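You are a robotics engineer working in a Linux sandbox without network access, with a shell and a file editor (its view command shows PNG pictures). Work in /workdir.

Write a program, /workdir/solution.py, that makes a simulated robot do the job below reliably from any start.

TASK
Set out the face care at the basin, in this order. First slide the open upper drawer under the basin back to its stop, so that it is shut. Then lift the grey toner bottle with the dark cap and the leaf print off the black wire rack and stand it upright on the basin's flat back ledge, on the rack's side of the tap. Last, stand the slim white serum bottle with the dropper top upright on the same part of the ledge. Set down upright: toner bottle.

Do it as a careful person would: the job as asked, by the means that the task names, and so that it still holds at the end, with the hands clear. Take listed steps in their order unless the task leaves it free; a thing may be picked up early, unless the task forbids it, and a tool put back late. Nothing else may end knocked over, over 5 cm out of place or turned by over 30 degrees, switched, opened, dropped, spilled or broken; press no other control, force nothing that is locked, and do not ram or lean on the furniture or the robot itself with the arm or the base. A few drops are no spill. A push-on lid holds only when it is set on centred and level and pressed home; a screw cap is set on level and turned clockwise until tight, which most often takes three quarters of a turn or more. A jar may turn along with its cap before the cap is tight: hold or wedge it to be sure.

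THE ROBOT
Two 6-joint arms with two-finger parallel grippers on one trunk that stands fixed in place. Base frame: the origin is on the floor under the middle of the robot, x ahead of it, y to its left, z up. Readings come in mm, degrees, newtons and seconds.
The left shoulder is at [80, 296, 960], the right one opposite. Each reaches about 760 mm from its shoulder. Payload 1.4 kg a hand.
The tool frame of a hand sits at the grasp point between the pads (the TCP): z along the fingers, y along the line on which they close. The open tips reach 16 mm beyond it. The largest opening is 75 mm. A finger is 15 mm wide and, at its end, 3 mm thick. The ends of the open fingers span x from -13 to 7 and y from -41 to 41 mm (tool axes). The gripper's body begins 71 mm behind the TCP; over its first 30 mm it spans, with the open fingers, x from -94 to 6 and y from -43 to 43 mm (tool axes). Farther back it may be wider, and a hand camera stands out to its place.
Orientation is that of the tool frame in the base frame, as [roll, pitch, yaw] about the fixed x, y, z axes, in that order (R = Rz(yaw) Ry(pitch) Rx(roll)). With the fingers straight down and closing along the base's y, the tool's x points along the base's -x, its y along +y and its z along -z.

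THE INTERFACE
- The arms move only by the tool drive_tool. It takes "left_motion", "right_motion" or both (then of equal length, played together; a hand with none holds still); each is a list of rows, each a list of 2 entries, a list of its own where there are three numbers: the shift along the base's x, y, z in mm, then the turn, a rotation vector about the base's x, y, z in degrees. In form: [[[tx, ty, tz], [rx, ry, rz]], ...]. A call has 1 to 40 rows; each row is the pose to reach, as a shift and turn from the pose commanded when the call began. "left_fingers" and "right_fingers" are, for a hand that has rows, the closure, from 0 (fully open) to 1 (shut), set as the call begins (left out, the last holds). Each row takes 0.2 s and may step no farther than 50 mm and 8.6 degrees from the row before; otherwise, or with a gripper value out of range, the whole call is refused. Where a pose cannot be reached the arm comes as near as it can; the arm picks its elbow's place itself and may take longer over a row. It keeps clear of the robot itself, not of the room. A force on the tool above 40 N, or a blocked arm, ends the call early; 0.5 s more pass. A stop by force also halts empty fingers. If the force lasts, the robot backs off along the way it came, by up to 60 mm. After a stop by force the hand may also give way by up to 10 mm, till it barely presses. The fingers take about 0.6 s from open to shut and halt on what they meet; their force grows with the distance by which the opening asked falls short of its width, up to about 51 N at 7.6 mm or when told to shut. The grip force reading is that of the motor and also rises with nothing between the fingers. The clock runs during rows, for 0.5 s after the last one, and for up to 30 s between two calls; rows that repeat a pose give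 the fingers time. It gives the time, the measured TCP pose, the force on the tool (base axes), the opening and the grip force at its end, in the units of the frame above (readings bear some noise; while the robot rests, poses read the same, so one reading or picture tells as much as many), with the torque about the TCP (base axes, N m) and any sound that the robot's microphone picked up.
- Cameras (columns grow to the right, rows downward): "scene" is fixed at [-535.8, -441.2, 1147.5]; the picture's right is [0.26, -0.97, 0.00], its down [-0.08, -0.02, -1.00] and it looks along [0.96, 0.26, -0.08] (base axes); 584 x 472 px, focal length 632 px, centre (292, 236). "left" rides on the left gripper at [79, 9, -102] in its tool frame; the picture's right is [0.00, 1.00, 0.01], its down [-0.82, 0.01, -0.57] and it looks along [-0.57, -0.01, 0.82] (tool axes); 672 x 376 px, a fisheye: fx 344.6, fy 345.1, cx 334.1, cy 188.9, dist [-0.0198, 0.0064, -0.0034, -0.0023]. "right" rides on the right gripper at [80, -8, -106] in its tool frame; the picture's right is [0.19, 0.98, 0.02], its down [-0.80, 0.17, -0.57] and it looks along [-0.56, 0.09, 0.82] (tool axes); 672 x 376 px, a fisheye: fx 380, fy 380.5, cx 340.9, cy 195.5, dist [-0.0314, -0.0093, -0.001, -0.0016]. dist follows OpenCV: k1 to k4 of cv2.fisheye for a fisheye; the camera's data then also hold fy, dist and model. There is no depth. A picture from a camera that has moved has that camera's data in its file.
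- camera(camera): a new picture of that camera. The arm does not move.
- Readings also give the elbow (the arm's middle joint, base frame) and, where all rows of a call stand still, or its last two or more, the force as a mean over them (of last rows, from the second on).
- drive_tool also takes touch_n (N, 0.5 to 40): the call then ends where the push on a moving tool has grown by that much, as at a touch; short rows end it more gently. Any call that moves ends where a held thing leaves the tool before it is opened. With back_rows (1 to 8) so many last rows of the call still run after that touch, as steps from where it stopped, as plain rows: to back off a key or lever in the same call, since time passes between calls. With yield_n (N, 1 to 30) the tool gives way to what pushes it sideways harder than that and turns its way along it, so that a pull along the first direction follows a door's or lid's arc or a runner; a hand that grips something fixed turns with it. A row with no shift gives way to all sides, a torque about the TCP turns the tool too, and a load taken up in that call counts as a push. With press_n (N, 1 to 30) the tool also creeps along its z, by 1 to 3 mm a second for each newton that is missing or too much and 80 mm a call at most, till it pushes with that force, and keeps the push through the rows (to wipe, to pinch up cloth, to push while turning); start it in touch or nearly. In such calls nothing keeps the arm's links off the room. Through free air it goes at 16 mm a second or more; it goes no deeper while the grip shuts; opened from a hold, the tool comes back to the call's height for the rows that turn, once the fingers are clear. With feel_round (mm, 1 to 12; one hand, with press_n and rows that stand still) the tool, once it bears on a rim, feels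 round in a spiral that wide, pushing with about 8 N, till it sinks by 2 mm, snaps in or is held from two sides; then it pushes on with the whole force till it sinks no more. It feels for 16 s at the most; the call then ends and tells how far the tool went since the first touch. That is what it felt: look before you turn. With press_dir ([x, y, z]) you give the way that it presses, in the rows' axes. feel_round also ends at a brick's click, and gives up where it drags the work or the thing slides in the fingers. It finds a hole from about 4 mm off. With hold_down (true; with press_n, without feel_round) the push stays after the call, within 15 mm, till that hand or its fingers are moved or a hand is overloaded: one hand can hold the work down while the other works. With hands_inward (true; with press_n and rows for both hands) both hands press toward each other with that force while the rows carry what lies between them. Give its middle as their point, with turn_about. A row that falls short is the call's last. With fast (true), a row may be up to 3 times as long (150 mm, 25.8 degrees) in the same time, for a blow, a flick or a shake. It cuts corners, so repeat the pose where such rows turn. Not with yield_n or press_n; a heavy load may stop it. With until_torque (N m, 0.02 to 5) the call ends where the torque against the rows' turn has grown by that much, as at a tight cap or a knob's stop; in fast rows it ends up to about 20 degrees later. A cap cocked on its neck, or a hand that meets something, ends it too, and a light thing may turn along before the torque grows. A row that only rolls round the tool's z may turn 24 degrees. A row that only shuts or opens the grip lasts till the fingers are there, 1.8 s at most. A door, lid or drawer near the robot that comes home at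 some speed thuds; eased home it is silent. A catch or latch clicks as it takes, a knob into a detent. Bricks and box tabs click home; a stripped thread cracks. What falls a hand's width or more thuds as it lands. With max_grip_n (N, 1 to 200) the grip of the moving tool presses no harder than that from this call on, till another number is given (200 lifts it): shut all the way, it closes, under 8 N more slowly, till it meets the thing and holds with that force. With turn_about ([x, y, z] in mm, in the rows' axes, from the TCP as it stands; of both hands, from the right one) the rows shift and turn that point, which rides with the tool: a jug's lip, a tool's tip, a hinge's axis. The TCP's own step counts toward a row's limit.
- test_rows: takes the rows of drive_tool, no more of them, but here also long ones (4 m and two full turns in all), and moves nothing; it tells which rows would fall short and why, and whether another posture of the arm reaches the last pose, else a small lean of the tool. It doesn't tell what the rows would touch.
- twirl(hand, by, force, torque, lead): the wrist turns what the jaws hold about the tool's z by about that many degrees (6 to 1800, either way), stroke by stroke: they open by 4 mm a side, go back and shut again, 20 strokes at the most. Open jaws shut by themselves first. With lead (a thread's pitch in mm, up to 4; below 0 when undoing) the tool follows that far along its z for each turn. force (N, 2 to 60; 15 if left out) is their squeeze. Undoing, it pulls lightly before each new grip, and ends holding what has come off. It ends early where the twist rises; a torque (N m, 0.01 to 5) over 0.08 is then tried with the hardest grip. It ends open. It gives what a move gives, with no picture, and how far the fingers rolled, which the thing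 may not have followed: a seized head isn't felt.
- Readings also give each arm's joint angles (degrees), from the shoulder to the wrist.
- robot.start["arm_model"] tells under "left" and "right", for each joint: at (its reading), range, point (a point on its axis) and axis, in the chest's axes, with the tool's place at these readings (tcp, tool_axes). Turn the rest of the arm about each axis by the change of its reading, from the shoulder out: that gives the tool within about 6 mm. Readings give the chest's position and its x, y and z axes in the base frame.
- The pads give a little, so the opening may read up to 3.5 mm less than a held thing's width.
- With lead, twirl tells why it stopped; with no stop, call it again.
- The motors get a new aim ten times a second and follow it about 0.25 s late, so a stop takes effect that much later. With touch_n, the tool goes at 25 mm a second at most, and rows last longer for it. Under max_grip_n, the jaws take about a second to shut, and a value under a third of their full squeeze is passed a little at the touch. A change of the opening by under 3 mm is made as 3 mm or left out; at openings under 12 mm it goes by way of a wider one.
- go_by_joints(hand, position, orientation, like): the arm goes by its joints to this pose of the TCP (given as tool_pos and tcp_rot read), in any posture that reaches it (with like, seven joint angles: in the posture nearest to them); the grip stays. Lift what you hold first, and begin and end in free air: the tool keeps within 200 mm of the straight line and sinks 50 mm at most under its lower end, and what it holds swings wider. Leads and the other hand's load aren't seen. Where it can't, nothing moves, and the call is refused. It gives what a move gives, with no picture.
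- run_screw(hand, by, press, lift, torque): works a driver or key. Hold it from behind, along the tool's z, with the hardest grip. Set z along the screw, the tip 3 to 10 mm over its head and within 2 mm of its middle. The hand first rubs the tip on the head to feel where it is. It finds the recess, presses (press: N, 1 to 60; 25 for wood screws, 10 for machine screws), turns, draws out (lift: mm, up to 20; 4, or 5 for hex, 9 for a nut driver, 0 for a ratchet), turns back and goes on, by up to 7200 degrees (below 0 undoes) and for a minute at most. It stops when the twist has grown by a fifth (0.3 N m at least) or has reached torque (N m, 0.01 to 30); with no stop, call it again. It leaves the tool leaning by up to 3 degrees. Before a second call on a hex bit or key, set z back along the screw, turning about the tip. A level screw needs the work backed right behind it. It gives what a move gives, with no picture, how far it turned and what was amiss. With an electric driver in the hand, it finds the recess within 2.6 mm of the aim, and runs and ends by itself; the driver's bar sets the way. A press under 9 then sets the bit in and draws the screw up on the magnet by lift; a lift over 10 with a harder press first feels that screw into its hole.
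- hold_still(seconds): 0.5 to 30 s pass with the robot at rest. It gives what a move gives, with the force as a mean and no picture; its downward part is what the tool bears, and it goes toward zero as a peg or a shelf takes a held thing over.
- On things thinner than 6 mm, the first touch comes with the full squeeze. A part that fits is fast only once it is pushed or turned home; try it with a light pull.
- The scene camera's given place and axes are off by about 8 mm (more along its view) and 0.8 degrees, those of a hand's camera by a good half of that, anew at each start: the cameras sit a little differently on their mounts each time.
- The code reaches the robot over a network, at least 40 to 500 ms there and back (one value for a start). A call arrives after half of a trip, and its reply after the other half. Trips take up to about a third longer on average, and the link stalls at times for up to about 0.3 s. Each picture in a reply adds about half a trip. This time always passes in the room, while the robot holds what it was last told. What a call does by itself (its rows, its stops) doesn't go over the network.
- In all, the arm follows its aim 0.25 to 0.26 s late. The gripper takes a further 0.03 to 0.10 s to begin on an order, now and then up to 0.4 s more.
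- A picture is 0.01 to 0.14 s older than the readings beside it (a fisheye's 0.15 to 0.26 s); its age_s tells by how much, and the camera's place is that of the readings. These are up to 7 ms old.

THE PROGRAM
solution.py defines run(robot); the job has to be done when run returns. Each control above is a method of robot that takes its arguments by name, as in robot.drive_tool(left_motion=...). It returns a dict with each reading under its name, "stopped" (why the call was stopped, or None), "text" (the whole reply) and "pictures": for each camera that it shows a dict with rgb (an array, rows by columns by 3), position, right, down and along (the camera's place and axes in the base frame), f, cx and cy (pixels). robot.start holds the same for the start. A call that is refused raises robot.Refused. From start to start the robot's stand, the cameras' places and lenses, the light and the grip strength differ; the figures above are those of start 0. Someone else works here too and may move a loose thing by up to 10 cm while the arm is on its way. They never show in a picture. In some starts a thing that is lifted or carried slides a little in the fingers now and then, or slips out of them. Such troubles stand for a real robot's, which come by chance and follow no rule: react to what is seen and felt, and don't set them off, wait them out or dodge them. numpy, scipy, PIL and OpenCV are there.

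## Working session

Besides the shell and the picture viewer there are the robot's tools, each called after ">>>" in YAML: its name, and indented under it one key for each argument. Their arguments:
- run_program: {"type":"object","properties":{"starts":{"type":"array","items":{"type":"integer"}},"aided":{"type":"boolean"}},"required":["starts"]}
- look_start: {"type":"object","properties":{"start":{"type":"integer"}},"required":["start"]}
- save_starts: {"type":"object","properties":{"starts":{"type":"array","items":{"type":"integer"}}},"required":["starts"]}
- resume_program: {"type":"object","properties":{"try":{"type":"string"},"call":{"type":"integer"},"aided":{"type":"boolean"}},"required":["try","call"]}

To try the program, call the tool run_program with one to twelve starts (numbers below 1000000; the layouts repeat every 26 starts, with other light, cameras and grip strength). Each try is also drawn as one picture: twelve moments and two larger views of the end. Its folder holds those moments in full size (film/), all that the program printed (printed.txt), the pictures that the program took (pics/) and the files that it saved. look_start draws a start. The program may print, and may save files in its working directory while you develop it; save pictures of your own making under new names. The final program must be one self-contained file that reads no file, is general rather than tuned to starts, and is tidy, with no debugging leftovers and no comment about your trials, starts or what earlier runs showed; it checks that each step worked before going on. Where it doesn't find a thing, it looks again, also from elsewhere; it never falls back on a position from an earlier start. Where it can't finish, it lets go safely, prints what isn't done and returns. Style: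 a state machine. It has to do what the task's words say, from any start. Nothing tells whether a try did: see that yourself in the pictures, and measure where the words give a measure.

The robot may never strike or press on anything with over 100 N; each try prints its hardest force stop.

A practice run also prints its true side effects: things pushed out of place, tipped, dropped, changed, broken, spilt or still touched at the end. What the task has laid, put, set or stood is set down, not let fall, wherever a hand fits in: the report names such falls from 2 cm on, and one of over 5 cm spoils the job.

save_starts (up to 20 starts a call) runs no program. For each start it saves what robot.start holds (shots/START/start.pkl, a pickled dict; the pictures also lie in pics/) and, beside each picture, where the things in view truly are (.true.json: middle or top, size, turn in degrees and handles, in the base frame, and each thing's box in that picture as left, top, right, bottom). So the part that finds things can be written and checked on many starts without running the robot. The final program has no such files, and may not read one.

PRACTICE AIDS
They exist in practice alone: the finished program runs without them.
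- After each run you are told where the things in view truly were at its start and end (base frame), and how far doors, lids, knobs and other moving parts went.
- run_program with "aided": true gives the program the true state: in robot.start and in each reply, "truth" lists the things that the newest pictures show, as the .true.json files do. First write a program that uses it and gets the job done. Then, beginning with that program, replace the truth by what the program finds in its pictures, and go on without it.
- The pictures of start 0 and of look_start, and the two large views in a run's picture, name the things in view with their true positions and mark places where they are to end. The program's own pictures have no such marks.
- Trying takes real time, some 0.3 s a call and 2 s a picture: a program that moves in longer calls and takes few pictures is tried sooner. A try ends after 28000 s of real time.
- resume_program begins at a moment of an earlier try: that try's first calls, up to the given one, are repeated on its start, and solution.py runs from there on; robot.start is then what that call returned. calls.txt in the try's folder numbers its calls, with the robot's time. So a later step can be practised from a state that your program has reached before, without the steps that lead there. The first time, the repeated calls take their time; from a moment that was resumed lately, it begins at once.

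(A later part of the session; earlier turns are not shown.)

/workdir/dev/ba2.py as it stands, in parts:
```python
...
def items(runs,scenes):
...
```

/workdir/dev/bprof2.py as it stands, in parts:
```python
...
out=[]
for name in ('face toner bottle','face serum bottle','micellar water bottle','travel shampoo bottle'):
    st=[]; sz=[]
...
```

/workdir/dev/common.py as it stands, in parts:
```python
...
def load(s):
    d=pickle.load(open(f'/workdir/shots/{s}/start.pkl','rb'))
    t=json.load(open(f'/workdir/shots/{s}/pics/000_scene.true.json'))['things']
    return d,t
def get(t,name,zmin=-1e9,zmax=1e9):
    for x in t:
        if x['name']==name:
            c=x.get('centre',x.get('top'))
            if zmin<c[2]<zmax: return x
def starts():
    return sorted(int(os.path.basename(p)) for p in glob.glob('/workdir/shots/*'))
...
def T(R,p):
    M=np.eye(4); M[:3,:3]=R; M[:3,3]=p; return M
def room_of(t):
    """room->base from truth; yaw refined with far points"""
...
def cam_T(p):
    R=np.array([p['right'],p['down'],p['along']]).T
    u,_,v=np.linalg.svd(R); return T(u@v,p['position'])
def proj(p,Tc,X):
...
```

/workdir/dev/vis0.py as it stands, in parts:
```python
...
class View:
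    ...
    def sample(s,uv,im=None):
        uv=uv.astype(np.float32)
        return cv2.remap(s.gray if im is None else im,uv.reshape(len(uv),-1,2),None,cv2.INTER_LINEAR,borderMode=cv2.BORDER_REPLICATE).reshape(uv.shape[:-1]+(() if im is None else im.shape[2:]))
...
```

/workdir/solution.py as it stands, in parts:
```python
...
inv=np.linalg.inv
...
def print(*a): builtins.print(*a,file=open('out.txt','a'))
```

View /tmp/a.png

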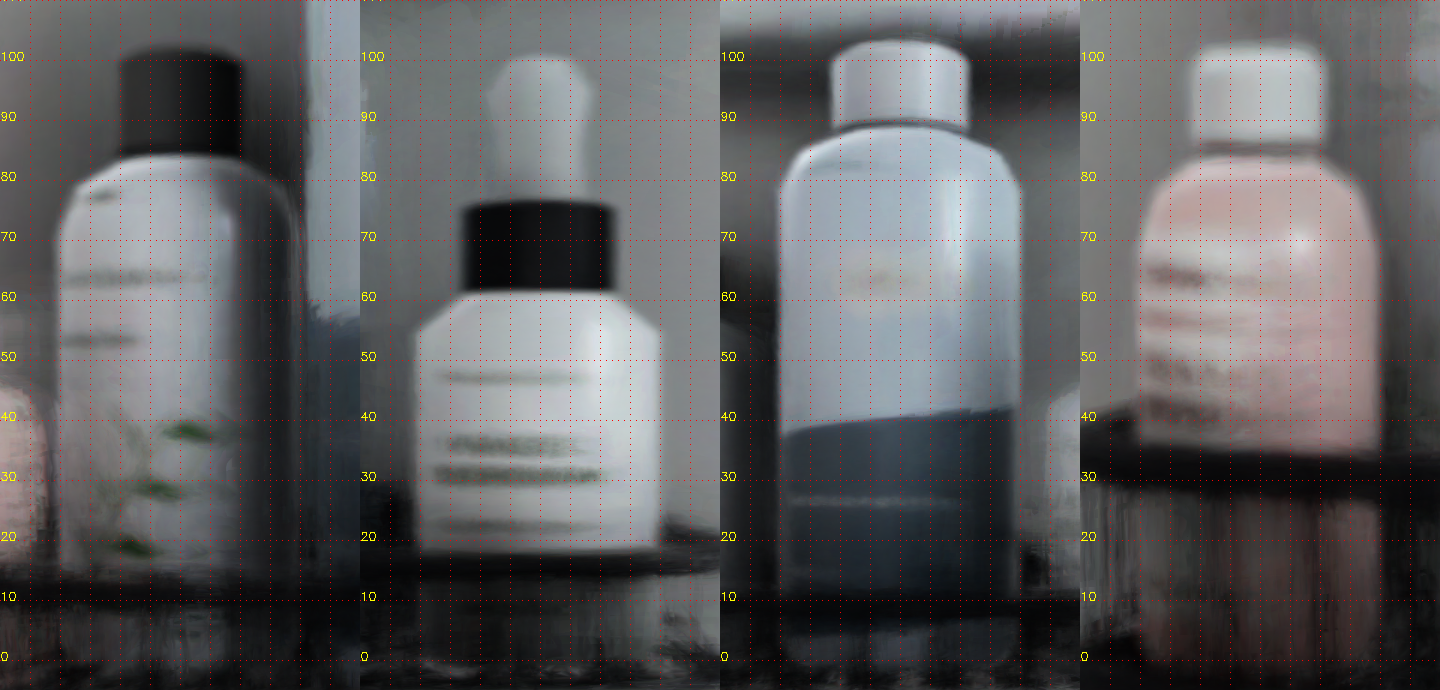

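```bash
mkdir -p /workdir/dev/parts; cd /workdir/dev/parts; cat > p1.py <<'E'
"""Shut the drawer, then stand the toner and the serum on the basin's back ledge.

A state machine (Job) does the steps and checks each of them. It works in the room frame: the origin
is the middle of the ledge on the rack's side of the tap, x runs right along the wall, y points into
the wall and z up (mm, degrees). Where that frame lies, how far the arms' readings are off, how far
the drawer is out and where the bottles stand is all fitted to the pictures as the work goes on.
"""
from collections import namedtuple

import cv2
import numpy as np
from numpy.linalg import inv, norm
from scipy.spatial.transform import Rotation

X, Y, Z = np.eye(3)


class Setback(Exception):
    """A step did not work out."""


# ------------------------------------------------------------------------------------ geometry

def frame(rotation=np.eye(3), place=np.zeros(3)):
    """Homogeneous poses. Like most of the geometry here, it takes whole arrays of them."""
    pose = np.zeros(np.broadcast_shapes(np.shape(rotation)[:-2], np.shape(place)[:-1]) + (4, 4))
    pose[..., :3, :3], pose[..., :3, 3], pose[..., 3, 3] = rotation, place, 1
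    return pose


def vector(*parts):
    return np.stack(np.broadcast_arrays(*parts), -1).astype(float)


def shift(x=0, y=0, z=0):
    return frame(place=vector(x, y, z))


def turn(axis, degrees):
    j, k = {"x": (1, 2), "y": (2, 0), "z": (0, 1)}[axis]
    cos, sin = np.cos(np.radians(degrees)), np.sin(np.radians(degrees))
    pose = shift(np.zeros(np.shape(degrees)))
    pose[..., j, j], pose[..., j, k], pose[..., k, j], pose[..., k, k] = cos, -sin, sin, cos
    return pose


def nudge(twist):
    """The pose made of a shift and a rotation vector."""
    return frame(Rotation.from_rotvec(twist[..., 3:], degrees=True).as_matrix(), twist[..., :3])


def twist_of(pose):
    return np.r_[pose[:3, 3], Rotation.from_matrix(pose[:3, :3]).as_rotvec(degrees=True)]


def aim(place, heading, pitch, roll=0):
    """A tool pose whose fingers point along heading and down by pitch; unrolled, the camera hangs below."""
    return frame(place=place) @ turn("z", heading) @ turn("y", 90 + pitch) @ turn("z", roll)


def into(pose, points):
    return (points - pose[..., None, :3, 3]) @ pose[..., :3, :3]


def out_of(pose, points):
    return points @ pose[..., :3, :3].swapaxes(-1, -2) + pose[..., None, :3, 3]


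def unit(v):
    return v / (norm(v, axis=-1, keepdims=True) + 1e-9)


def angle(y, x):
    return np.degrees(np.arctan2(y, x))


def grid(*axes):
    return [a.ravel() for a in np.meshgrid(*axes, indexing="ij")]


def between(a, b, step):
    """Poses on the straight way from a to b, at most step mm and a third as many degrees apart."""
    twist = twist_of(inv(a) @ b)
    count = int(max(norm(twist[:3]), 3 * norm(twist[3:])) / step) + 1
    return a @ nudge(np.outer(np.arange(1, count + 1) / count, twist))


def segment(a, b, width=0, light=(0, 0, 0), step=8):
    """Samples of an edge: place, direction, the lighter side of a step, the width of a dark line."""
    a, b = np.array(a, float), np.array(b, float)
    count = max(2, int(norm(b - a) / step))
    places = a + np.outer((np.arange(count) + .5) / count, b - a)
    return np.c_[places, np.tile(np.r_[unit(b - a), light, width], (count, 1))]


def gaps(balls, solids):
    """Distances of balls (x, y, z, r) from upright solids (x0, x1, y0, y1, z0, z1, rounding)."""
    balls, solids = np.float32(balls)[..., None, :], np.float32(solids)

    def beyond(i):
        return np.maximum(solids[:, 2 * i] - balls[..., i], balls[..., i] - solids[:, 2 * i + 1])

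    def corner(a, b):
        return np.where((a > 0) & (b > 0), np.sqrt(a * a + b * b), np.maximum(a, b))

    return corner(corner(beyond(0), beyond(1)) - solids[:, 6], beyond(2)) - balls[..., 3]


def carried(pose, balls):
    places = out_of(pose, balls[..., :3])
    return np.concatenate([places, np.broadcast_to(balls[..., 3:], places.shape[:-1] + (1,))], -1)


# ----------------------------------------------------------------------------------- the robot

SIDES = {"right": 1, "left": -1}
FULL_GAP = 75
JOINT_LOW = np.array([-148, -88, 24, -88, 2, -118])
JOINT_HIGH = np.array([173, 118, 175, 88, 178, 118])
JOINT_FRICTION = np.array([.22, .55, .48, .5, .33, .29])
TRUNK = np.array([(-60, 175, -415, 415, 830, 893, 0), (0, 0, 0, 0, 0, 830, 90),
                  (-25, -25, 0, 0, 890, 1700, 40)])
LINK_BALLS = (np.array([(0, 0, 0, 55), (0, 0, 70, 45), (0, 0, 135, 42), (0, 0, 200, 42)]),
              np.array([(0, 0, 0, 50), (-60, 0, 70, 35), (-60, 0, 130, 35), (-60, 0, 190, 35)]),
              np.array([(0, 0, 0, 38), (-58, 0, 74, 36)]),
              np.array([(-44, 0, -160, 36), (-44, 0, -110, 32), (-70, 22, -78, 26), (-70, -22, -78, 26),
                        (-14, 24, -76, 24), (-14, -24, -76, 24), (20, 0, -120, 10), (50, 0, -120, 10)]))


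def links(joints, side):
    """Upper arm, forearm, wrist and tool in the base frame."""
    q = np.moveaxis(joints, -1, 0)
    upper = shift(60, -300 * side, 960) @ turn("z", side * q[0]) @ shift(20) @ turn("y", q[1])
    fore = upper @ shift(z=264) @ turn("y", q[2])
    wrist = fore @ shift(-60, 0, 245) @ turn("y", q[3])
    tool = wrist @ shift(z=74) @ turn("x", side * (q[4] - 90)) @ turn("z", side * q[5]) @ shift(44, 0, 166.3)
    return upper, fore, wrist, tool


def joints_for(tool, side):
    """Inverse kinematics. A pose that is out of reach gives joints beyond their range."""
    x, y, z = np.moveaxis((tool @ (-44, 0, -166.3, 1))[..., :3] - (60, -300 * side, 960), -1, 0)
    swing = angle(y, x)
    r = turn("z", -swing) @ tool
    lean = angle(r[..., 0, 2], r[..., 2, 2]) % 360
    out, up = np.hypot(x, y) - 20 - 74 * np.sin(np.radians(lean)), z - 74 * np.cos(np.radians(lean))
    upper, fore = 264, np.hypot(245, 60)
    cos = (out ** 2 + up ** 2 - upper ** 2 - fore ** 2) / (2 * upper * fore)
    bend = np.arccos(np.clip(cos, -1, 1))
    shoulder = angle(out, up) - angle(fore * np.sin(bend), upper + fore * np.cos(bend))
    elbow = np.degrees(bend) + angle(60, 245) - 50 * np.maximum(cos - 1, 0)
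    splay = angle(-r[..., 1, 2], np.hypot(r[..., 1, 0], r[..., 1, 1]))
    return vector(side * swing, shoulder, elbow, lean - shoulder - elbow, 90 + side * splay,
                  side * angle(r[..., 1, 0], r[..., 1, 1]))


def joint_room(joints):
    return np.minimum(joints - JOINT_LOW, JOINT_HIGH - joints).min(-1)


def finger_balls(gap):
    one = np.array([(4, 1.5, 14, 2), (-6, 1.5, 14, 2), (4, 2.3, 7, 2.5), (-10, 2, 7, 2), (4, 2.8, 0, 3),
                    (-16, 2, 0, 2), (3, 3.5, -8, 3.7), (-22, 3, -8, 2.5), (3, 4.7, -16, 4.8),
                    (-28, 3.5, -16, 3), (2, 6.3, -26, 6.4), (-36, 5, -26, 4), (1, 8.4, -38, 8.5),
                    (-46, 7, -38, 6), (-2, 12, -54, 12), (-56, 10, -54, 10)])
    one[:, 1] += gap / 2
    return np.vstack([one, one * (1, -1, 1, 1)])


def finger_edges(gap):
    """The fingers' outline as the hand's camera sees it, in the tool frame."""
    parts = [segment((10.4, 16 - gap / 2, -64.9), (10.4, 30 - gap / 2, -64.9), light=Z, step=2)]
    for side in (1, -1):
        for a, b, light in (((-11.4, -.1, 8), (-53.5, 2.5, -40), -Y), ((7.1, 3.9, 10), (7.2, 7, -8), Y),
                            ((7.9, 10.5, -20), (9.3, 19.8, -46), Y), ((7.1, 2.1, 15.7), (7.1, 3.3, 15.7), Z)):
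            a, b, light = np.array([a + Y * gap / 2, b + Y * gap / 2, light]) * (1, side, 1)
            parts.append(segment(a, b, light=light, step=2))
    return np.vstack(parts)


def finger_shapes(gap):
    one = np.array([(-5, 0, 15), (5, 3, 15), (6, 10, -12), (7, 25, -48), (7, 26, -72), (-70, 0, -72)]) + Y * gap / 2
    return one, one * (1, -1, 1), np.array([(7, -60, -62), (7, 45, -62), (7, 45, -100), (7, -60, -100)])


# ------------------------------------------------------------------ the furniture and the bottles

WALL, SIDE_WALL = 68.5, -548.8
LEDGE = (80, 45)
RACK_FLOOR, RACK_RAIL = 164, 190.5
LIP_LEFT, LIP_RIGHT, LIP_FRONT, LIP_BACK, LIP_LOW, LIP_HIGH = -310, -9.2, -383.5, -340.5, -100.8, -85.1
FURNITURE = np.array([
    (-2000, 2000, WALL, 500, -900, 1500, 0),       # wall
    (-1000, SIDE_WALL, -1500, 100, -900, 1500, 0),  # side wall
    (-1000, -320, -1500, -500, -900, 1500, 0),     # door
    (-550, 215, 35, 200, 338, 800, 0),             # sill
    (-550, 215, 5, 200, 420, 800, 0),              # plants on the sill
    (-448, 102, -45, 100, -70, 0, 0),              # ledge
    (45, 102, -372, 0, -70, 0, 0),                 # right rim
    (-448, -280, -372, 0, -70, 0, 0),              # left rim
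    (-448, 102, -372, -320, -70, 0, 0),            # front rim
    (-448, 102, -372, 0, -70, -20, 0),             # bowl
    (-445, 92, -345, 100, -900, -60, 0),           # vanity
    (-445, 92, -385, 100, -900, -300, 0),          # lower drawer
    (-175, -175, 2, 2, 0, 155, 26),                # tap
    (-190, -175, -110, 0, 45, 150, 20),            # spout and lever
    (33, 192, -26, -21, 160, RACK_RAIL, 0),        # rack's front
    (33, 39, -26, 70, 160, RACK_RAIL, 0),          # rack's left end
    (187, 192, -26, 70, 160, RACK_RAIL, 0),        # rack's right end
    (33, 192, -26, 70, 160, RACK_FLOOR, 0),        # rack's floor
    (243, 243, -40, -40, -200, 1200, 30),          # vine
    (130, 900, -380, 100, -900, -110, 0),          # trolley
    (470, 900, -170, 100, -900, 100, 0),           # cistern
])


def furniture_edges():
    parts = [segment((a, WALL, z), (b, WALL, z), 2)
             for a, b, z in ((-540, 600, 54.8), (230, 600, 354.5), (120, 420, -245.1))]
    parts += [segment((x, WALL, a), (x, WALL, b), 2) for x, a, b in
              ((-196.3, 65, 325), (404.1, 65, 345), (103.5, 5, 50), (-496.3, 0, 50), (SIDE_WALL, 0, 330))]
    parts += [segment((SIDE_WALL, a, z), (SIDE_WALL, -330, z), 2) for a, z in ((55, 54.8), (20, 354.5))]
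    parts.append(segment((SIDE_WALL, -231.5, 65), (SIDE_WALL, -231.5, 345), 2))
    for z, width in ((187.7, 5), (163.1, 4)):
        parts.append(segment((48, -23.4, z), (177, -23.4, z), width))
        parts += [segment((x, -11, z), (x, 50, z), width) for x in (35.8, 189.4)]
    parts += [segment((x, -22.8, 170), (x, -22.8, 183), 3.5) for x in 47.1 + 11.85 * np.arange(12)]
    parts += [segment((-447.7, -340, -.4), (-447.7, 40, -.4), light=X - Z),
              segment((-423, 64.3, -.4), (72, 64.3, -.4), light=-Y - Z),
              segment((97.8, -340, -70), (97.8, 40, -70), light=Z - X / 10),
              segment((-423, -367.9, -70), (72, -367.9, -70), light=Z + Y / 10)]
    return np.vstack(parts)


FURNITURE_EDGES = furniture_edges()


def drawer_edges(opening):
    """The outline of the drawer's white handle."""
    edges = np.vstack([
        segment((LIP_LEFT, LIP_FRONT, LIP_LOW), (LIP_RIGHT, LIP_FRONT, LIP_LOW), light=Z + Y / 10),
        segment((LIP_LEFT, LIP_BACK, LIP_HIGH), (LIP_RIGHT, LIP_BACK, LIP_HIGH), light=-Y - Z),
        segment((LIP_LEFT, LIP_FRONT, LIP_HIGH), (LIP_LEFT, LIP_BACK, LIP_HIGH), light=X, step=3),
        segment((LIP_RIGHT, LIP_FRONT, LIP_HIGH), (LIP_RIGHT, LIP_BACK, LIP_HIGH), light=-X, step=3)])
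    edges[:, 1] -= opening
    return edges


def drawer_solids(opening):
    return np.array([(LIP_LEFT, LIP_RIGHT, LIP_FRONT - opening, 0, LIP_LOW, LIP_HIGH, 0),
                     (-445, 92, -357 - opening, 0, -400, LIP_HIGH, 0)])


# A profile's rows hold height and radius, as shares of the whole, and the colour from there up.
# neck is the row at which the part to be gripped begins.
Kind = namedtuple("Kind", "radius height neck profile")
BLACK, SLATE, TILE, GREY, WHITE = (35, 35, 35), (45, 55, 66), (105, 105, 105), (150, 150, 156), (195, 195, 195)
BLUE, PINK = (152, 168, 186), (190, 152, 152)
BOTTLES = {
    "toner": Kind(20.1, 119, 4, np.array([(0, 1, *GREY), (.69, 1, *GREY), (.75, .94, *GREY), (.79, .8, *GREY),
                                          (.825, .51, *BLACK), (1, .51, *TILE)])),
    "serum": Kind(13.1, 122, 2, np.array([(0, 1, *WHITE), (.54, 1, *WHITE), (.607, .63, *BLACK), (.756, .63, *GREY),
                                          (.76, .38, *GREY), (.95, .42, *GREY), (1, .2, *TILE)])),
    "micellar water": Kind(21.7, 167, 4, np.array([(0, 1, *SLATE), (.39, 1, *BLUE), (.77, 1, *BLUE), (.83, .86, *BLUE),
                                                   (.87, .57, *GREY), (1, .57, *TILE)])),
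    "shampoo": Kind(14.6, 66, 3, np.array([(0, 1, *PINK), (.66, 1, *PINK), (.78, .82, *PINK), (.85, .56, *WHITE),
                                           (1, .56, *TILE)])),
}


def bottle_edges(kind, pose, radius, height, eye):
    """A bottle's outline, and the rims of its dark cap, as seen from eye."""
    x, y, z = into(pose, eye)[0]
    toward, parts = np.arctan2(y, x), []
    for (z0, r0, *colour), (z1, r1, *_) in zip(kind.profile, kind.profile[1:]):
        dark = tuple(colour) == BLACK
        count = 10 if dark else int((z1 - z0) * kind.height / 5)
        z0, z1, r0, r1 = z0 * height, z1 * height, r0 * radius, r1 * radius
        slope, share = (r1 - r0) / (z1 - z0), (np.arange(count)[:, None] + 1.5) / (count + 2)
        grazing = np.arccos(np.clip((r0 + slope * (z - z0)) / np.hypot(x, y), -1, 1))
        for way in (toward - grazing, toward + grazing):
            out = vector(np.cos(way), np.sin(way), 0)
            places = out * (r0 + share * (r1 - r0)) + Z * (z0 + share * (z1 - z0))
            if tuple(colour) != SLATE:
                parts.append((places, unit(Z + slope * out), out if dark else -out))
        if dark:
            for level, back, light in ((z0, False, -Z), (z1, z > z1, Z)):
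                way = toward + np.pi * back + np.linspace(-.7, .7, 7)
                out = vector(np.cos(way), np.sin(way), 0)
                parts.append((out * r0 + Z * level, np.cross(Z, out), light))
    places, along, light = np.hstack([np.broadcast_arrays(*part) for part in parts])
    return np.c_[out_of(pose, places), along @ pose[:3, :3].T, light @ pose[:3, :3].T, np.zeros(len(places))]


def bottle_patches(kind, poses, radius, height, eye):
    """Points on and just beside a bottle in each of the poses, and the colours expected there."""
    levels = np.r_[np.linspace(.22, .5, 5), np.linspace(.53, 1.06, 22)]
    level, across = grid(levels[levels * kind.height > 25], (-1.5, -1.2, -.8, -.4, 0, .4, .8, 1.2, 1.5))
    colours = kind.profile[np.searchsorted(kind.profile[:, 0], level) - 1, 2:]
    colours[np.abs(across) > 1] = TILE
    girth = radius * np.interp(level, *kind.profile.T[:2])
    flat = np.where(np.abs(across) > 1, np.sign(across) * (girth + 10 * (np.abs(across) - 1)), across * girth)
    local = vector(girth * np.sqrt(np.maximum(1 - across ** 2, 0)), flat, np.multiply.outer(height, level))
    x, y, _ = np.moveaxis(into(poses, eye)[..., 0, :], -1, 0)
    return out_of(poses @ turn("z", angle(y, x)), local), colours


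def bottle_solids(kind, foot, radius, height):
    x, y, z = foot
    return np.array([(x, x, y, y, z + a[0] * height, z + b[0] * height, radius * (a[1] + b[1]) / 2)
                     for a, b in zip(kind.profile, kind.profile[1:])])


E
cat > p2.py <<'E'
# -------------------------------------------------------------------------------------- seeing

class View:
    """One picture, with the means to compare a model to it."""

    def __init__(self, picture):
        self.picture, self.f = picture, picture["f"]
        u, _, v = np.linalg.svd(np.transpose([picture[k] for k in ("right", "down", "along")]))
        self.given = frame(u @ v, picture["position"])
        self.pose = None
        rgb = np.float32(picture["rgb"])
        self.grey = np.log(rgb.mean(2) + 12)
        self.tones = self.tone(cv2.GaussianBlur(rgb, (0, 0), 1))
        self.free = np.pad(np.ones(np.subtract(self.grey.shape, 8), np.uint8), 4)
        self.distances = None

    @staticmethod
    def tone(rgb):
        return np.log(rgb + np.float32(25)) @ np.float32([(1 / 3, 1.5, -1), (1 / 3, 0, 2), (1 / 3, -1.5, -1)])

    def pixel(self, points):
        p, (x, y, z) = self.picture, np.moveaxis(points, -1, 0)
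        if "dist" in p:
            r = np.sqrt(x * x + y * y) + 1e-6
            theta, k = np.arctan2(r, z), p["dist"]
            t = np.minimum(theta, 1.25) ** 2
            scale = theta * (1 + t * (k[0] + t * (k[1] + t * (k[2] + t * k[3])))) / r
        else:
            scale = 1 / np.maximum(z, .01)
        return np.stack([p["cx"] + self.f * scale * x, p["cy"] + p.get("fy", self.f) * scale * y], -1)

    def cells(self, uv):
        rows, columns = self.grey.shape
        return np.clip(uv[..., 1] + .5, 0, rows - 1).astype(int), np.clip(uv[..., 0] + .5, 0, columns - 1).astype(int)

    def shows(self, points):
        return self.free[self.cells(self.pixel(points))]

    def hide_shape(self, corners):
        outline = np.linspace(corners, np.roll(corners, -1, 0), 8, axis=1).reshape(-1, 3)
        outline = [self.pixel(outline).round().astype(np.int32)]
        cv2.fillPoly(self.free, outline, 0)
        cv2.polylines(self.free, outline, True, 0, 20)

    def hide_balls(self, balls):
        for ball in balls[balls[:, 2] > balls[:, 3]]:
            cv2.circle(self.free, self.pixel(ball[:3]).astype(int).tolist(), int(self.f * ball[3] / norm(ball[:3])), 0, -1)

    def nearness(self, reach):
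        """Maps of how near a dark line (12 directions) or a step (24 directions) is, less what chance gives."""
        if self.distances is None:
            rows, columns = np.mgrid[-8:9, -8:9]
            lines, steps = [], []
            for way in np.arange(12) * np.pi / 12:
                across, along = columns * np.cos(way) + rows * np.sin(way), rows * np.cos(way) - columns * np.sin(way)
                kernels = [np.exp(-(across - offset) ** 2 / .72 - along ** 2 / 18) for offset in (-5, -2, 0, 2, 5)]
                a, b, c, d, e = (cv2.filter2D(self.grey, -1, np.float32(k / k.sum())) for k in kernels)
                lines.append(np.maximum(np.minimum(b, d), np.minimum(a, e) - .25) - c)
                steps.append(d - b)
            lines, steps = np.array(lines), np.concatenate([steps, np.negative(steps)])
            peak = cv2.dilate(steps.max(0), np.ones((3, 3)))
            found = np.concatenate([lines > np.maximum(.03, .7 * lines.max(0)), steps > np.maximum(.1, .92 * peak)])
            self.distances = np.array([cv2.distanceTransform(1 - f * self.free, cv2.DIST_L2, 3) for f in found])
        near = np.maximum(0, 1 - self.distances / reach)
        return np.array([n - cv2.blur(n, (4 * reach + 21,) * 2) for n in near]) * self.free

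    def score(self, edges, poses, maps):
        """How well the edges lie on the picture's for each of the camera poses."""
        places, along, light = np.split(np.float32(edges[:, :9]), 3, 1)
        scores = []
        for batch in np.array_split(np.float32(poses), len(poses) // 500 + 1):
            rays = places - batch[:, None, :3, 3]
            uv = self.pixel(rays @ batch[:, :3, :3])
            du, dv = np.moveaxis(self.pixel((rays + along) @ batch[:, :3, :3]) - uv, -1, 0)
            flipped = np.einsum("pek,ek->pe", rays, np.cross(along, light)) < 0
            way = np.rint(np.arctan2(du, -dv) * 12 / np.pi).astype(int)
            layer = np.where(edges[:, 9] > 0, way % 12, 12 + (way + 12 * flipped) % 24)
            broadside = np.sqrt((du * du + dv * dv) * np.einsum("pek,pek->pe", rays, rays)) / self.f
            scores.append((maps[(layer, *self.cells(uv))] * np.minimum(broadside, 1)).sum(1))
        return np.concatenate(scores)

    def match(self, edges, pose, reach):
        """Looks across each edge sample. Gives where it is found, its normal and a weight (0 if unseen)."""
        places, along, light, width = np.split(edges, (3, 6, 9), 1)
        rays = places - pose[:3, 3]
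        scale = self.f / norm(rays, axis=1, keepdims=True)
        uv = self.pixel(into(pose, places))
        tangent = self.pixel(into(pose, places + along)) - uv
        usable = self.free[self.cells(uv)] * (norm(tangent / scale, axis=1) > .25)
        tangent = unit(tangent)
        normal = tangent[:, ::-1] * (-1, 1)
        offsets, half = np.arange(-reach, reach + .1, .5), width * scale / 2

        def profile(extra):
            at = uv[:, None] + (offsets + extra)[..., None] * normal[:, None]
            return np.mean([cv2.remap(self.grey, np.float32(at + k * tangent[:, None]), None, cv2.INTER_LINEAR,
                                      borderMode=cv2.BORDER_REPLICATE) for k in (-3, -1.5, 0, 1.5, 3)], 0)

        inner = np.maximum(half - 1.2, 0)
        a, b, c, d = profile(-half - 1.5), profile(-inner), profile(inner), profile(half + 1.5)
        line = np.minimum((a - b + d - c) / 2, 2 * np.minimum(a - b, d - c))
        step = (np.exp(d) - np.exp(a)) / (2 * np.exp(d).mean(1, keepdims=True))
        response = np.where(width > 0, line, step * np.sign((rays * np.cross(along, light)).sum(1, keepdims=True)))
        peaks = (response[:, 1:-1] >= response[:, :-2]) & (response[:, 1:-1] > response[:, 2:])
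        merit = peaks * (response * np.exp(-.5 * (offsets / reach) ** 2))[:, 1:-1]
        best = merit.argmax(1) + 1
        before, peak, after = (response[np.arange(len(best)), best + k] for k in (-1, 0, 1))
        offset = offsets[best] + np.clip((before - after) / np.minimum(before - 2 * peak + after, -1e-9), -1, 1) / 4
        return uv + offset[:, None] * normal, normal, usable * (merit.max(1) > .025) * np.clip(10 * peak, 0, 1)

    def likeness(self, points, colours):
        """Correlation of the picture with the colours at each set of points, and the share of them in view."""
        cells = self.cells(self.pixel(into(np.float32(self.pose), np.float32(points))))
        weight = np.float32(self.free[cells])[..., None]
        total = weight.sum(-2, keepdims=True) + 1e-6
        seen, due = ((t - (t * weight).sum(-2, keepdims=True) / total) * weight
                     for t in (self.tones[cells], self.tone(np.float32(colours))))
        both, seen, due = ((a * b).sum((-1, -2)) for a, b in ((seen, due), (seen, seen), (due, due)))
        return both / np.sqrt((seen + due / 10) * due + 1), weight.mean((-1, -2))


class Belief:
    """A joint Gaussian estimate of named groups of unknowns."""

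    def __init__(self):
        self.mean, self.cov, self.slots = np.zeros(0), np.zeros((0, 0)), {}
        self.random = np.random.default_rng(0)

    def __getitem__(self, name):
        return self.mean[self.slots[name]]

    def assume(self, name, mean, sigma):
        if name not in self.slots:
            self.slots[name] = len(self.mean) + np.arange(len(sigma))
            self.mean, self.cov = np.pad(self.mean, (0, len(sigma))), np.pad(self.cov, (0, len(sigma)))
        self.loosen(name, sigma, keep=0)
        self.mean[self.slots[name]] = mean

    def loosen(self, name, sigma, keep=1.):
        i = self.slots[name]
        self.mean[i] *= keep
        self.cov[i] *= keep
        self.cov[:, i] *= keep
        self.cov[i, i] += np.square(sigma)

    def slopes(self, function, names):
        """The function's value and its derivatives by the named unknowns."""
        value = function()
        slopes = np.zeros((len(value), len(self.mean)))
        for i in np.concatenate([self.slots[name] for name in names]):
            self.mean[i] += .01
            slopes[:, i] = (function() - value) / .01
            self.mean[i] -= .01
        return value, slopes

    def align(self, view, camera, edges, names):
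        """Moves the estimate, within its uncertainty, to where the edges roughly lie on the picture's."""
        pose = camera()
        _, slopes = self.slopes(lambda: twist_of(inv(pose) @ camera()), names)
        root = np.linalg.cholesky(slopes @ self.cov @ slopes.T + 1e-6 * np.eye(6))
        wide = norm(root[3:]) > 1
        best = np.zeros((1, 6))
        for spread, reach in zip((1, .5, .25, .12, .06), (12, 12, 6, 6, 3) if wide else (6, 3, 3)):
            tries = self.random.choice(best, 2000 if wide else 600)
            tries = np.vstack([best, tries + spread * self.random.normal(size=tries.shape)])
            merit = view.score(edges, pose @ nudge(tries @ root.T), view.nearness(reach)) - .3 * (tries ** 2).sum(1)
            best = tries[np.argsort(-merit)[:20]]
        self.mean += self.cov @ slopes.T @ np.linalg.solve(root.T, best[0])

    def absorb(self, view, camera, edges, names, least):
        """Fits camera() and edges() to the picture. Keeps the fit if at least so many samples agree."""
        prior, certainty = self.mean.copy(), inv(self.cov)
        self.align(view, camera, edges()[::2], names)
        for reach in (5, 3, 2, 2):
            found, normal, weight = view.match(edges(), camera(), reach)
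            miss, slopes = self.slopes(
                lambda: ((view.pixel(into(camera(), edges()[:, :3])) - found) * normal).sum(1), names)
            for _ in range(5):
                trust = .5 * weight / (1 + (miss / (.4 * reach)) ** 2) ** 2
                sharpness = certainty + slopes.T @ (slopes * trust[:, None])
                change = -np.linalg.solve(sharpness, slopes.T @ (trust * miss) + certainty @ (self.mean - prior))
                self.mean += change
                miss += slopes @ change
        agreeing = int(((weight > 0) & (np.abs(miss) < 1)).sum())
        if agreeing < least:
            self.mean = prior
            return 0
        self.cov = inv(sharpness)
        return agreeing


E
cd ..; cat > build.sh <<'E'
#!/bin/bash
# build.sh [dev]
cd /workdir/dev; cat parts/p?.py > sol.py
if [ -n "$1" ]; then cat sol.py $@ > ../solution.py; else cp sol.py ../solution.py; fi
E
chmod +x build.sh; cat parts/p?.py > sol.py
cat > tglob.py <<'E'
import common as c, time, sys
from sol import *
np.set_printoptions(precision=1,suppress=True,linewidth=200)
rng=np.random.default_rng(0)
def stands(view):
    N=150000
    x,y,h=rng.uniform((-450,-1150,-10),(900,-350,220),(N,3)).T
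    base=shift(x,y,-850)@turn('z',h)
    sh=out_of(base,np.array([(60,300,960),(60,-300,960)]))
    base=base[(norm(sh-(60,0,200),axis=-1).min(1)<850)&(sh[...,1].max(1)<-150)]
    n=len(base)
    sc=view.score(FURNITURE_EDGES[::5],base@view.given,view.nearness(16))
    base=base[np.argsort(-sc)[:400]]
    for k,(reach,s,keep) in enumerate(((12,1,200),(8,.6,100),(6,.4,60),(4,.25,40),(3,.15,40))):
        maps=view.nearness(reach); m=12000//len(base)
        tw=rng.normal(size=(len(base)*m,6))*s*(20,20,12,.7,.7,3); tw[::m]=0
        t=nudge(tw).reshape(-1,m,4,4)@base[:,None]
        sc=view.score(FURNITURE_EDGES[::3],t.reshape(-1,4,4)@view.given,maps).reshape(-1,m)
        o=np.argsort(-sc.max(1))[:keep]; base=t[o,sc.argmax(1)[o]]; sc=sc.max(1)[o]
    return base,sc,n
for s in c.starts():
    d,t=c.load(s); W=c.room_of(t); v=View(d['pictures']['scene']); t0=time.time()
    for h in SIDES:
        for L,b in zip(links(np.delete(d[h+'_joint angles'],2),SIDES[h]),LINK_BALLS): v.hide_balls(carried(inv(v.given)@L,b))
    B,sc,n=stands(v); e=np.array([twist_of(b@W) for b in B]); good=(norm(e[:,:3],axis=1)<60)&(abs(e[:,5])<6)
    print(s,n,e[0],'good',sc[good].max(initial=0).round(1),'bad',sc[~good].max(initial=0).round(1),good.sum(),round(time.time()-t0,1))
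E
python tglob.py
```

```text
0 104044 [-6.5  4.5 15.2  1.1  0.1  0.2] good 91.5 bad 0.0 40 3.2
1 104361 [ -3.7 -28.4   5.7  -0.2   0.2   0.1] good 88.8 bad 0.0 40 3.0
2 104208 [-9.7 -4.4 -4.7 -0.2  0.8 -0.1] good 136.1 bad 0.0 40 2.9
3 104567 [ -1.1 -10.2 -18.   -0.3   0.8  -1.4] good 132.1 bad 0.0 40 3.0
4 104541 [ 0.7 -0.2 -4.9 -0.3  0.5 -0.5] good 69.7 bad 0.0 40 3.0
5 104278 [-1.3 -1.6  0.6  0.5 -0.1  0.6] good 89.8 bad 0.0 40 2.8
6 104603 [ 3.7 -9.5  4.1  0.2  0.8 -0.3] good 137.1 bad 0.0 40 2.9
7 104741 [11.9  1.4  8.4  0.7  0.1 -0.6] good 122.1 bad 0.0 40 3.0
8 104568 [ 16.2 -14.   -9.1  -0.   -0.3   0.1] good 92.4 bad 0.0 40 3.0
9 104268 [-27.    8.4   0.9   0.8   1.1  -0.1] good 146.2 bad 0.0 40 2.9
10 104112 [ 1.3 14.7  7.9  0.7 -0.3 -0.1] good 137.0 bad 0.0 40 2.9
11 104198 [-7.7 -1.3 -8.6  0.2 -0.7  0.2] good 73.4 bad 0.0 40 2.9
12 104403 [-3.   3.  -3.3  1.4 -0.5 -0.4] good 78.3 bad 0.0 40 3.1
13 104245 [ -6.5 -11.8  -5.5  -0.4   0.6   0.3] good 131.1 bad 0.0 40 3.4
14 104402 [29.  13.1 -2.2  0.5 -0.2 -1. ] good 95.8 bad 0.0 40 3.2
15 104059 [ 0.1 -7.5  1.9  0.4 -0.1 -0.5] good 130.5 bad 0.0 40 3.1
16 104361 [  9.7   3.2 -19.1  -0.4  -1.8  -4.1] good 67.1 bad 66.1 31 3.3
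17 104576 [ 11.8 -17.2   1.8   0.5  -0.1   0. ] good 67.4 bad 0.0 40 3.3
18 104482 [ 33.6   2.3 -38.3   0.   -1.2  -0.3] good 113.3 bad 99.9 11 3.1
19 104380 [-26.8   9.1   6.8   0.6   0.5   1. ] good 50.6 bad 47.1 39 3.3
20 104100 [ 18.7 -33.7 -17.9  -0.5  -1.7  -2.4] good 75.3 bad 63.3 10 4.3
21 104462 [ -4.4 -15.5  10.8   0.7  -0.2   0.1] good 139.9 bad 0.0 40 3.4
22 104285 [  3.3 -11.1   8.5  -0.    0.5  -0.1] good 85.0 bad 0.0 40 3.4
23 104292 [-2.6 15.2 13.9  0.2  1.2 -0.4] good 91.3 bad 0.0 40 3.0
24 104040 [ 0.2  5.8  9.2  1.  -0.2 -0.6] good 99.2 bad 0.0 40 3.1
25 104042 [-13.9 -12.2   5.9   0.3   0.4   0.6] good 86.1 bad 0.0 40 3.0
26 104272 [-10.  -22.9  -5.4  -0.    0.6   1. ] good 91.1 bad 0.0 40 3.0
27 104393 [ 4.  10.7 -6.5  0.1 -0.3 -0.5] good 110.2 bad 0.0 40 2.9
52 104565 [  4.1   8.  -16.7   0.   -0.7  -0.2] good 84.7 bad 0.0 40 2.9
53 104590 [10.4 11.7 10.7  1.1 -0.3 -0.1] good 79.6 bad 0.0 40 2.9
```

```bash
cd /workdir/dev; cat > stiff.py <<'E'
import pickle
from sol import *
np.set_printoptions(precision=1,suppress=True,linewidth=200)
for r,h in (('005_start1','right'),('005_start4','left'),('006_start12','right')):
    W,log=pickle.load(open(f'../runs/{r}/log.pkl','rb')); A=[];B=[]
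    for l in log[1:]:
        q=np.delete(l[h+'_joint angles'],2); M=links(q,SIDES[h])[3]
        if norm(M[:3,3]-l['cmd'][:3,3])>50 or l['stopped']: continue
        J=np.array([twist_of(inv(M)@links(q+e*.01,SIDES[h])[3])*100 for e in np.eye(6)])
        tau=J[:,:3]*57.3/1000@(M[:3,:3].T@l[h+'_force'])+J[:,3:]@(M[:3,:3].T@l[h+'_moment'])
        A.append(np.radians(q-joints_for(l['cmd'],SIDES[h]))); B.append(tau)
    A=np.array(A);B=np.array(B); print(r,(A*B).sum(0)/(A*A).sum(0))
E
python stiff.py
```

```text
005_start1 [ 2.   2.8  6.8 -0.4  0.9  0.7]
005_start4 [58.1 54.2 59.   8.5 24.4 -1.7]
006_start12 [100.1  -5.3 141.4 -35.8 -28.5  12.4]
```

```bash
cd /workdir/dev/parts; cat > p3.py <<'E'
# ------------------------------------------------------------------------ the arms and the room

class Arm:
    """Moves one arm along true joint angles, making up for its offsets, backlash and friction."""

    def __init__(self, world, name):
        self.world, self.belief, self.name, self.side = world, world.belief, name, SIDES[name]
        self.sent = self.reading()
        self.home = joints_for(self.sent, self.side)
        self.way, self.sag, self.friction = np.zeros(6), np.zeros(6), JOINT_FRICTION
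        self.window = View(world.robot.start["pictures"][name])
        self.bracket = inv(self.sent) @ self.window.given
        self.sightings = 0
        self.unknowns = [(name, part) for part in ("offset", "play", "backlash", "tool", "camera")]
        self.belief.assume((name, "offset"), 0, [1, 2, 2, 2, 2, 2])
        self.belief.assume((name, "play"), 0, [.15] * 6)
        self.belief.assume((name, "backlash"), [.15, .06, .04, .05, .08, .1], [.06] * 6)
        self.belief.assume((name, "tool"), 0, [1, 1, 1, .3, .3, .3])
        self.belief.assume((name, "camera"), 0, [3, 3, 6, .5, .5, .5])
        self.hide_fingers(self.window)

    def feel(self, what):
        return np.array(self.world.readings[f"{self.name}_{what}"])

    @property
    def gap(self):
        return float(self.feel("finger_gap"))

    def reading(self):
        return frame(Rotation.from_euler("xyz", self.feel("tcp_rot"), degrees=True).as_matrix(), self.feel("tool_pos"))

    def error(self):
        offset, play, backlash = (self.belief[name] for name in self.unknowns[:3])
        return offset + play - backlash * self.way

    def joints(self):
        return joints_for(self.reading(), self.side) + self.error()

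    def hand(self):
        """The tool's true pose in the room."""
        return inv(self.world.room()) @ links(self.joints(), self.side)[3] @ nudge(self.belief[self.name, "tool"])

    def mount(self):
        """The camera's true pose in the tool frame."""
        return inv(nudge(self.belief[self.name, "tool"])) @ self.bracket @ nudge(self.belief[self.name, "camera"])

    def solve(self, poses):
        return joints_for(self.world.room() @ poses @ inv(nudge(self.belief[self.name, "tool"])), self.side)

    def balls(self, joints, gap):
        """Links, camera and fingers as balls in the base frame."""
        frames = links(joints, self.side)
        camera = carried(self.mount(), np.array([(0, 0, -13, 19)]))
        shapes = LINK_BALLS[:3] + (np.vstack([LINK_BALLS[3], camera, finger_balls(gap)]),)
        return np.concatenate([carried(pose, shape) for pose, shape in zip(frames, shapes)], -2)

    def hide_fingers(self, view):
        for shape in finger_shapes(self.gap):
            view.hide_shape(into(self.mount(), shape))

    def picture(self):
        """A new view. The first ones also tell, by the fingers, how the camera sits on the hand."""
        view = View(self.world.robot.camera(camera=self.name)["pictures"][self.name])
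        if self.sightings < 2 and self.gap > 50:
            edges = finger_edges(self.gap)
            self.sightings += self.belief.absorb(view, self.mount, lambda: edges, self.unknowns[3:], 50) > 0
        self.hide_fingers(view)
        return view

    def send(self, poses, gap=None, **options):
        rows = np.concatenate([between(a, b, 24) for a, b in zip([self.sent, *poses], poses)])
        if gap is not None:
            options[self.name + "_fingers"] = float(np.clip(1 - gap / FULL_GAP, 0, 1))
        for first in range(0, len(rows), 40):
            batch = rows[first:first + 40]
            turns = Rotation.from_matrix(batch[:, :3, :3] @ self.sent[:3, :3].T).as_rotvec(degrees=True)
            options[self.name + "_motion"] = np.stack([batch[:, :3, 3] - self.sent[:3, 3], turns], 1).tolist()
            self.world.readings = self.world.robot.drive_tool(**options)
            self.sent = batch[-1]
            if self.world.readings["stopped"]:
                self.sent, self.sag = self.reading(), np.zeros(6)
                raise Setback(f"the {self.name} arm was stopped: {self.world.readings['stopped']}")

    def set_gap(self, gap, **options):
        self.send([self.sent] * 4, gap, **options)

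    def follow(self, path, gap=None, learn=True):
        """Leads each joint by its friction. What it then still lacks is taken as a load for the next move."""
        at, order, orders = self.joints(), joints_for(self.sent, self.side), []
        driven = np.zeros(6, bool)
        for goal in path:
            going = np.abs(goal - at) > .05
            self.way, at = np.where(going, np.sign(goal - at), self.way), np.where(going, goal, at)
            order = np.where(going, goal - self.error() + self.sag + self.way * self.friction, order)
            orders.append(order)
            driven |= going
        self.send(links(np.array(orders), self.side)[3], gap)
        if learn:
            lack = driven * (at - self.joints())
            friction = np.clip(self.friction + .3 * lack * self.way, JOINT_FRICTION / 2, JOINT_FRICTION * 1.5)
            self.sag = self.sag + lack - self.way * (friction - self.friction)
            self.friction = friction

    def glide(self, *poses, step=8, **options):
        """Moves the hand through the poses in straight lines."""
        path = self.solve(np.concatenate([between(a, b, step) for a, b in zip([self.hand(), *poses], poses)]))
        if joint_room(path).min() < -10:
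            raise Setback("the way is out of reach")
        self.follow(path, **options)

    def settle(self, pose, tolerance=1.2):
        for _ in range(4):
            miss = twist_of(inv(pose) @ self.hand())
            if max(norm(miss[:3]), norm(miss[3:])) < tolerance:
                break
            self.glide(pose, step=5)


class World:
    """All that is known of the room and the robot."""

    def __init__(self, robot):
        self.robot, self.readings, self.belief = robot, robot.start, Belief()
        self.random = self.belief.random
        self.arms = [Arm(self, name) for name in SIDES]
        self.belief.assume("scene", 0, [7, 7, 12, .7, .7, .7])
        self.opening = None
        self.floors = {}
        self.looked = {arm: arm.home for arm in self.arms}

    def room(self):
        """The room frame in the base frame."""
        *place, yaw = self.belief["room"]
        return shift(*place) @ turn("z", yaw)

    def bottle(self, name):
        """Foot, radius and height of a standing bottle."""
        x, y, radius, height = self.belief[name]
        return vector(x, y, self.floors[name]), radius, height

    def other(self, arm):
        return self.arms[arm is self.arms[0]]

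    def fixtures(self):
        return np.vstack([FURNITURE, drawer_solids(self.opening or 0)])

    def things(self, but=None):
        return np.vstack([np.zeros((0, 7))] + [bottle_solids(BOTTLES[name], *self.bottle(name))
                                               for name in self.floors if name != but])

    def body(self, arm):
        """The trunk and the other arm as solids in the base frame."""
        other = self.other(arm)
        x, y, z, r = other.balls(other.joints(), other.gap).T
        return np.vstack([TRUNK, vector(x, x, y, y, z - r, z + r, r)[(r > 8) | (np.arange(len(r)) % 8 == 3)]])

    def clearances(self, arm, joints, gap, solids):
        """For each of the arm's balls, its distance from the solids and from the rest of the robot."""
        if len(joints) > 500:
            return np.concatenate([self.clearances(arm, part, gap, solids) for part in np.array_split(joints, 4)])
        balls = arm.balls(joints, gap)[..., 2:, :]
        shoulder = (60, 60, -300 * arm.side, -300 * arm.side, 890, 980, 50)
        return np.minimum(gaps(carried(inv(self.room()), balls), solids).min(-1),
                          gaps(balls, np.vstack([self.body(arm), shoulder])).min(-1))

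    def scene_picture(self):
        view = View(self.robot.camera(camera="scene")["pictures"]["scene"])
        for arm in self.arms:
            view.hide_balls(carried(inv(view.given), arm.balls(arm.joints(), arm.gap)))
        return view

    def guess_room(self, view):
        """Tries all stands from which the rack can be reached, and assumes the one that suits the view."""
        x, y, heading = self.random.uniform((-450, -1150, -10), (900, -350, 220), (150000, 3)).T
        stands = shift(x, y, -BASIN_HEIGHT) @ turn("z", heading)
        shoulders = out_of(stands, np.array([(60, 300, 960), (60, -300, 960)]))
        stands = stands[(norm(shoulders - (60, 0, 200), axis=-1).min(1) < 850) & (shoulders[..., 1].max(1) < -150)]
        stands = stands[np.argsort(-view.score(FURNITURE_EDGES[::5], stands @ view.given, view.nearness(16)))]
        for kept, spread, reach in ((400, 1, 12), (200, .6, 8), (100, .5, 6), (50, .3, 6), (25, .2, 3)):
            twists = spread * self.random.normal(size=(12000, 6)) * (20, 20, 12, .7, .7, 3)
            twists[::12000 // kept] = 0
            tries = nudge(twists) @ np.repeat(stands[:kept], 12000 // kept, 0)
            oddness = (tries[:, :2, 2] ** 2).sum(1) / .014 ** 2 + (tries[:, 2, 3] + BASIN_HEIGHT) ** 2 / 20 ** 2
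            merit = view.score(FURNITURE_EDGES[::3], tries @ view.given, view.nearness(reach)) - .5 * oddness
            best = merit.reshape(kept, -1).argmax(1) + np.arange(kept) * (12000 // kept)
            stands = tries[best[np.argsort(-merit[best])]]
        room = inv(stands[0])
        self.belief.assume("room", [*room[:3, 3], angle(room[1, 0], room[0, 0])], [30, 30, 20, 3])

    def study(self, view, arm=None, least=25):
        """Fits the furniture and the known bottles to a view; tells how many edge samples agree."""
        def camera():
            return arm.hand() @ arm.mount() if arm else inv(self.room()) @ view.given @ nudge(self.belief["scene"])

        def outline():
            parts = [FURNITURE_EDGES]
            for name in names:
                foot, radius, height = self.bottle(name)
                parts.append(bottle_edges(BOTTLES[name], shift(*foot), radius, height, eye))
            return np.vstack(parts)

        names = list(self.floors) if arm else []
        if arm:
            other = self.other(arm)
            view.hide_balls(carried(inv(self.room() @ camera()), other.balls(other.joints(), other.gap)))
            keep = .95 * np.exp(-norm(arm.joints() - self.looked[arm]) / 60)
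            self.belief.loosen((arm.name, "play"), np.array([.12, .2, .2, .25, .15, .15]) * np.sqrt(1 - keep ** 2), keep)
            self.belief.loosen("room", [.3, .3, .3, .03])
            self.looked[arm] = arm.joints()
        for name in names:
            self.belief.loosen(name, [.5, .5, .05, .2])
        eye = camera()[:3, 3]
        places = outline()[:, :3]
        rays = places[:, None] + unit(eye - places)[:, None] * np.arange(10, 130, 10)[:, None]
        bare = gaps(np.insert(rays, 3, 0, -1), self.things()).min((1, 2), initial=0) > -2
        agreeing = self.belief.absorb(view, camera, lambda: outline()[bare],
                                      ["room", *(arm.unknowns if arm else ["scene"]), *names], least)
        view.pose = camera()
        return agreeing

    def drawer_opening(self, view):
        """How far the drawer is out, or None if the view doesn't show its handle."""
        openings = np.arange(-6., 290)
        merit = view.score(drawer_edges(0), shift(y=openings) @ view.pose, view.nearness(4))
        return openings[merit.argmax()] if merit.max() > 15 else None

    def likeness(self, name, feet, height, views):
        kind, total, weight = BOTTLES[name], 0, .1
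        for view in views:
            value, share = view.likeness(*bottle_patches(kind, frame(place=feet), kind.radius, height, view.pose[:3, 3]))
            total, weight = total + value * share ** 2, weight + share ** 2
        return total / weight

    def locate(self, name, views):
        """Searches all flat places for the standing bottle, and keeps it if it is there."""
        kind = BOTTLES[name]
        feet = np.vstack([vector(*grid(np.arange(x0, x1, 5), np.arange(y0, y1, 7), [z])) for x0, x1, y0, y1, z in FLOORS])
        best = feet[np.argmax(self.likeness(name, feet, kind.height, views))]
        dx, dy, height = grid(np.arange(-4, 4.1), np.arange(-12, 12.1, 2), kind.height * np.linspace(.94, 1.06, 9))
        feet = best + vector(dx, dy, 0)
        merit = self.likeness(name, feet, height, views)
        self.floors.pop(name, None)
        if merit.max() > LIKE:
            x, y, self.floors[name] = feet[merit.argmax()]
            self.belief.assume(name, [x, y, kind.radius, height[merit.argmax()]], [2, 4, .6, 2.5])
        return merit.max()


E
python - <<'E'
s=open('p1.py').read()
s=s.replace("LEDGE = (80, 45)\n","BASIN_HEIGHT, LEDGE = 850, (80, 45)\n")
s=s.replace("FURNITURE = np.array([","FLOORS = ((48, 180, -10, 56, RACK_FLOOR), (-430, 92, -45, 56, 0), (45, 92, -360, -45, 0))\nFURNITURE = np.array([")
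s=s.replace('BOTTLES = {','LIKE = .45\nBOTTLES = {')
open('p1.py','w').write(s)
E
cd ..; cat parts/p?.py > sol.py
cat > test6.py <<'E'
import common as c, time, sys, pickle
from sol import *
np.set_printoptions(precision=1,suppress=True,linewidth=200)
poses=pickle.load(open('poses3.pkl','rb'))
TN={'toner':'face toner bottle','serum':'face serum bottle','micellar water':'micellar water bottle','shampoo':'travel shampoo bottle'}
class R:
    def camera(s,camera): return s.cur
for r in sys.argv[1:]:
    W,log=pickle.load(open(f'../runs/{r}/log.pkl','rb'))
    tr={}
    for n,t in TN.items():
        b=next(c.get(l['truth'],t,900) for l in log if 'truth' in l and c.get(l['truth'],t,900)); tr[n]=np.r_[into(W,np.array(b['centre']))[0,:2],b['size'][0]/2,b['size'][2]]
    rb=R(); rb.start=rb.cur=log[0]; w=World(rb); v=w.scene_picture(); w.guess_room(v); n=w.study(v)
    print(r,'scene',n,twist_of(inv(W)@w.room()),'open',w.drawer_opening(v)); a=w.arms[0]; vs=[]
    for i,l in enumerate([l for l in log[1:] if 'right' in l['pictures']],1):
        t0=time.time(); rb.cur=l; q=a.joints(); w.readings=l; a.way=np.sign(a.joints()-q); v=a.picture(); h=a.hand(); n=w.study(v,a); vs.append(v)
        print(i,n,'jump',twist_of(inv(h)@a.hand())[:3],'vs BA',twist_of(inv(poses[f'{r}_{i}'])@v.pose),[(w.belief[k]-tr[k]).round(1).tolist() for k in list(w.floors)[:2]],[round(float(w.likeness(k,*w.bottle(k)[::2],[v])),2) for k in w.floors],w.drawer_opening(v),round(time.time()-t0,1))
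        if i==5:
            t0=time.time(); print('  locate',[(round(float(w.locate(k,[vs[2],vs[4]])),2),(w.belief[k]-tr[k]).round(1).tolist()) for k in BOTTLES],round(time.time()-t0,1))
    print(twist_of(inv(W)@w.room()),[(w.belief[k]-tr[k]).round(1).tolist() for k in w.floors])
E
python test6.py 006_start12 006_start7
```

```text
006_start12 scene 356 [ 8.1 -3.9  1.7  0.   0.  -0.4] open 82.0
1 254 jump [ 6.7 -0.8 -4.1] vs BA [ 1.6  0.9 -0.5  0.1 -0.1 -0. ] [] [] None 1.5
2 249 jump [-0.3 -0.8  0.3] vs BA [ 0.8 -0.1  0.1 -0.  -0.  -0. ] [] [] None 1.0
3 108 jump [ 0.3 -0.4  1.9] vs BA [ 1.6  0.   0.1 -0.  -0.2  0. ] [] [] None 0.8
4 112 jump [ 0.3  0.3 -0.8] vs BA [ 0.9  0.2  0.2  0.  -0.1 -0. ] [] [] None 0.9
5 164 jump [-0.4 -0.4  0. ] vs BA [ 1.7 -0.1  2.1  0.   0.  -0.1] [] [] None 0.8Traceback (most recent call last):
  File "/workdir/dev/test6.py", line 19, in <module>
    t0=time.time(); print('  locate',[(round(float(w.locate(k,[vs[2],vs[4]])),2),(w.belief[k]-tr[k]).round(1).tolist()) for k in BOTTLES],round(time.time()-t0,1))
                                                                                  ~~~~~~~~^^^
  File "/workdir/dev/sol.py", line 445, in __getitem__
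    return self.mean[self.slots[name]]
                     ~~~~~~~~~~^^^^^^
KeyError: 'micellar water'
```

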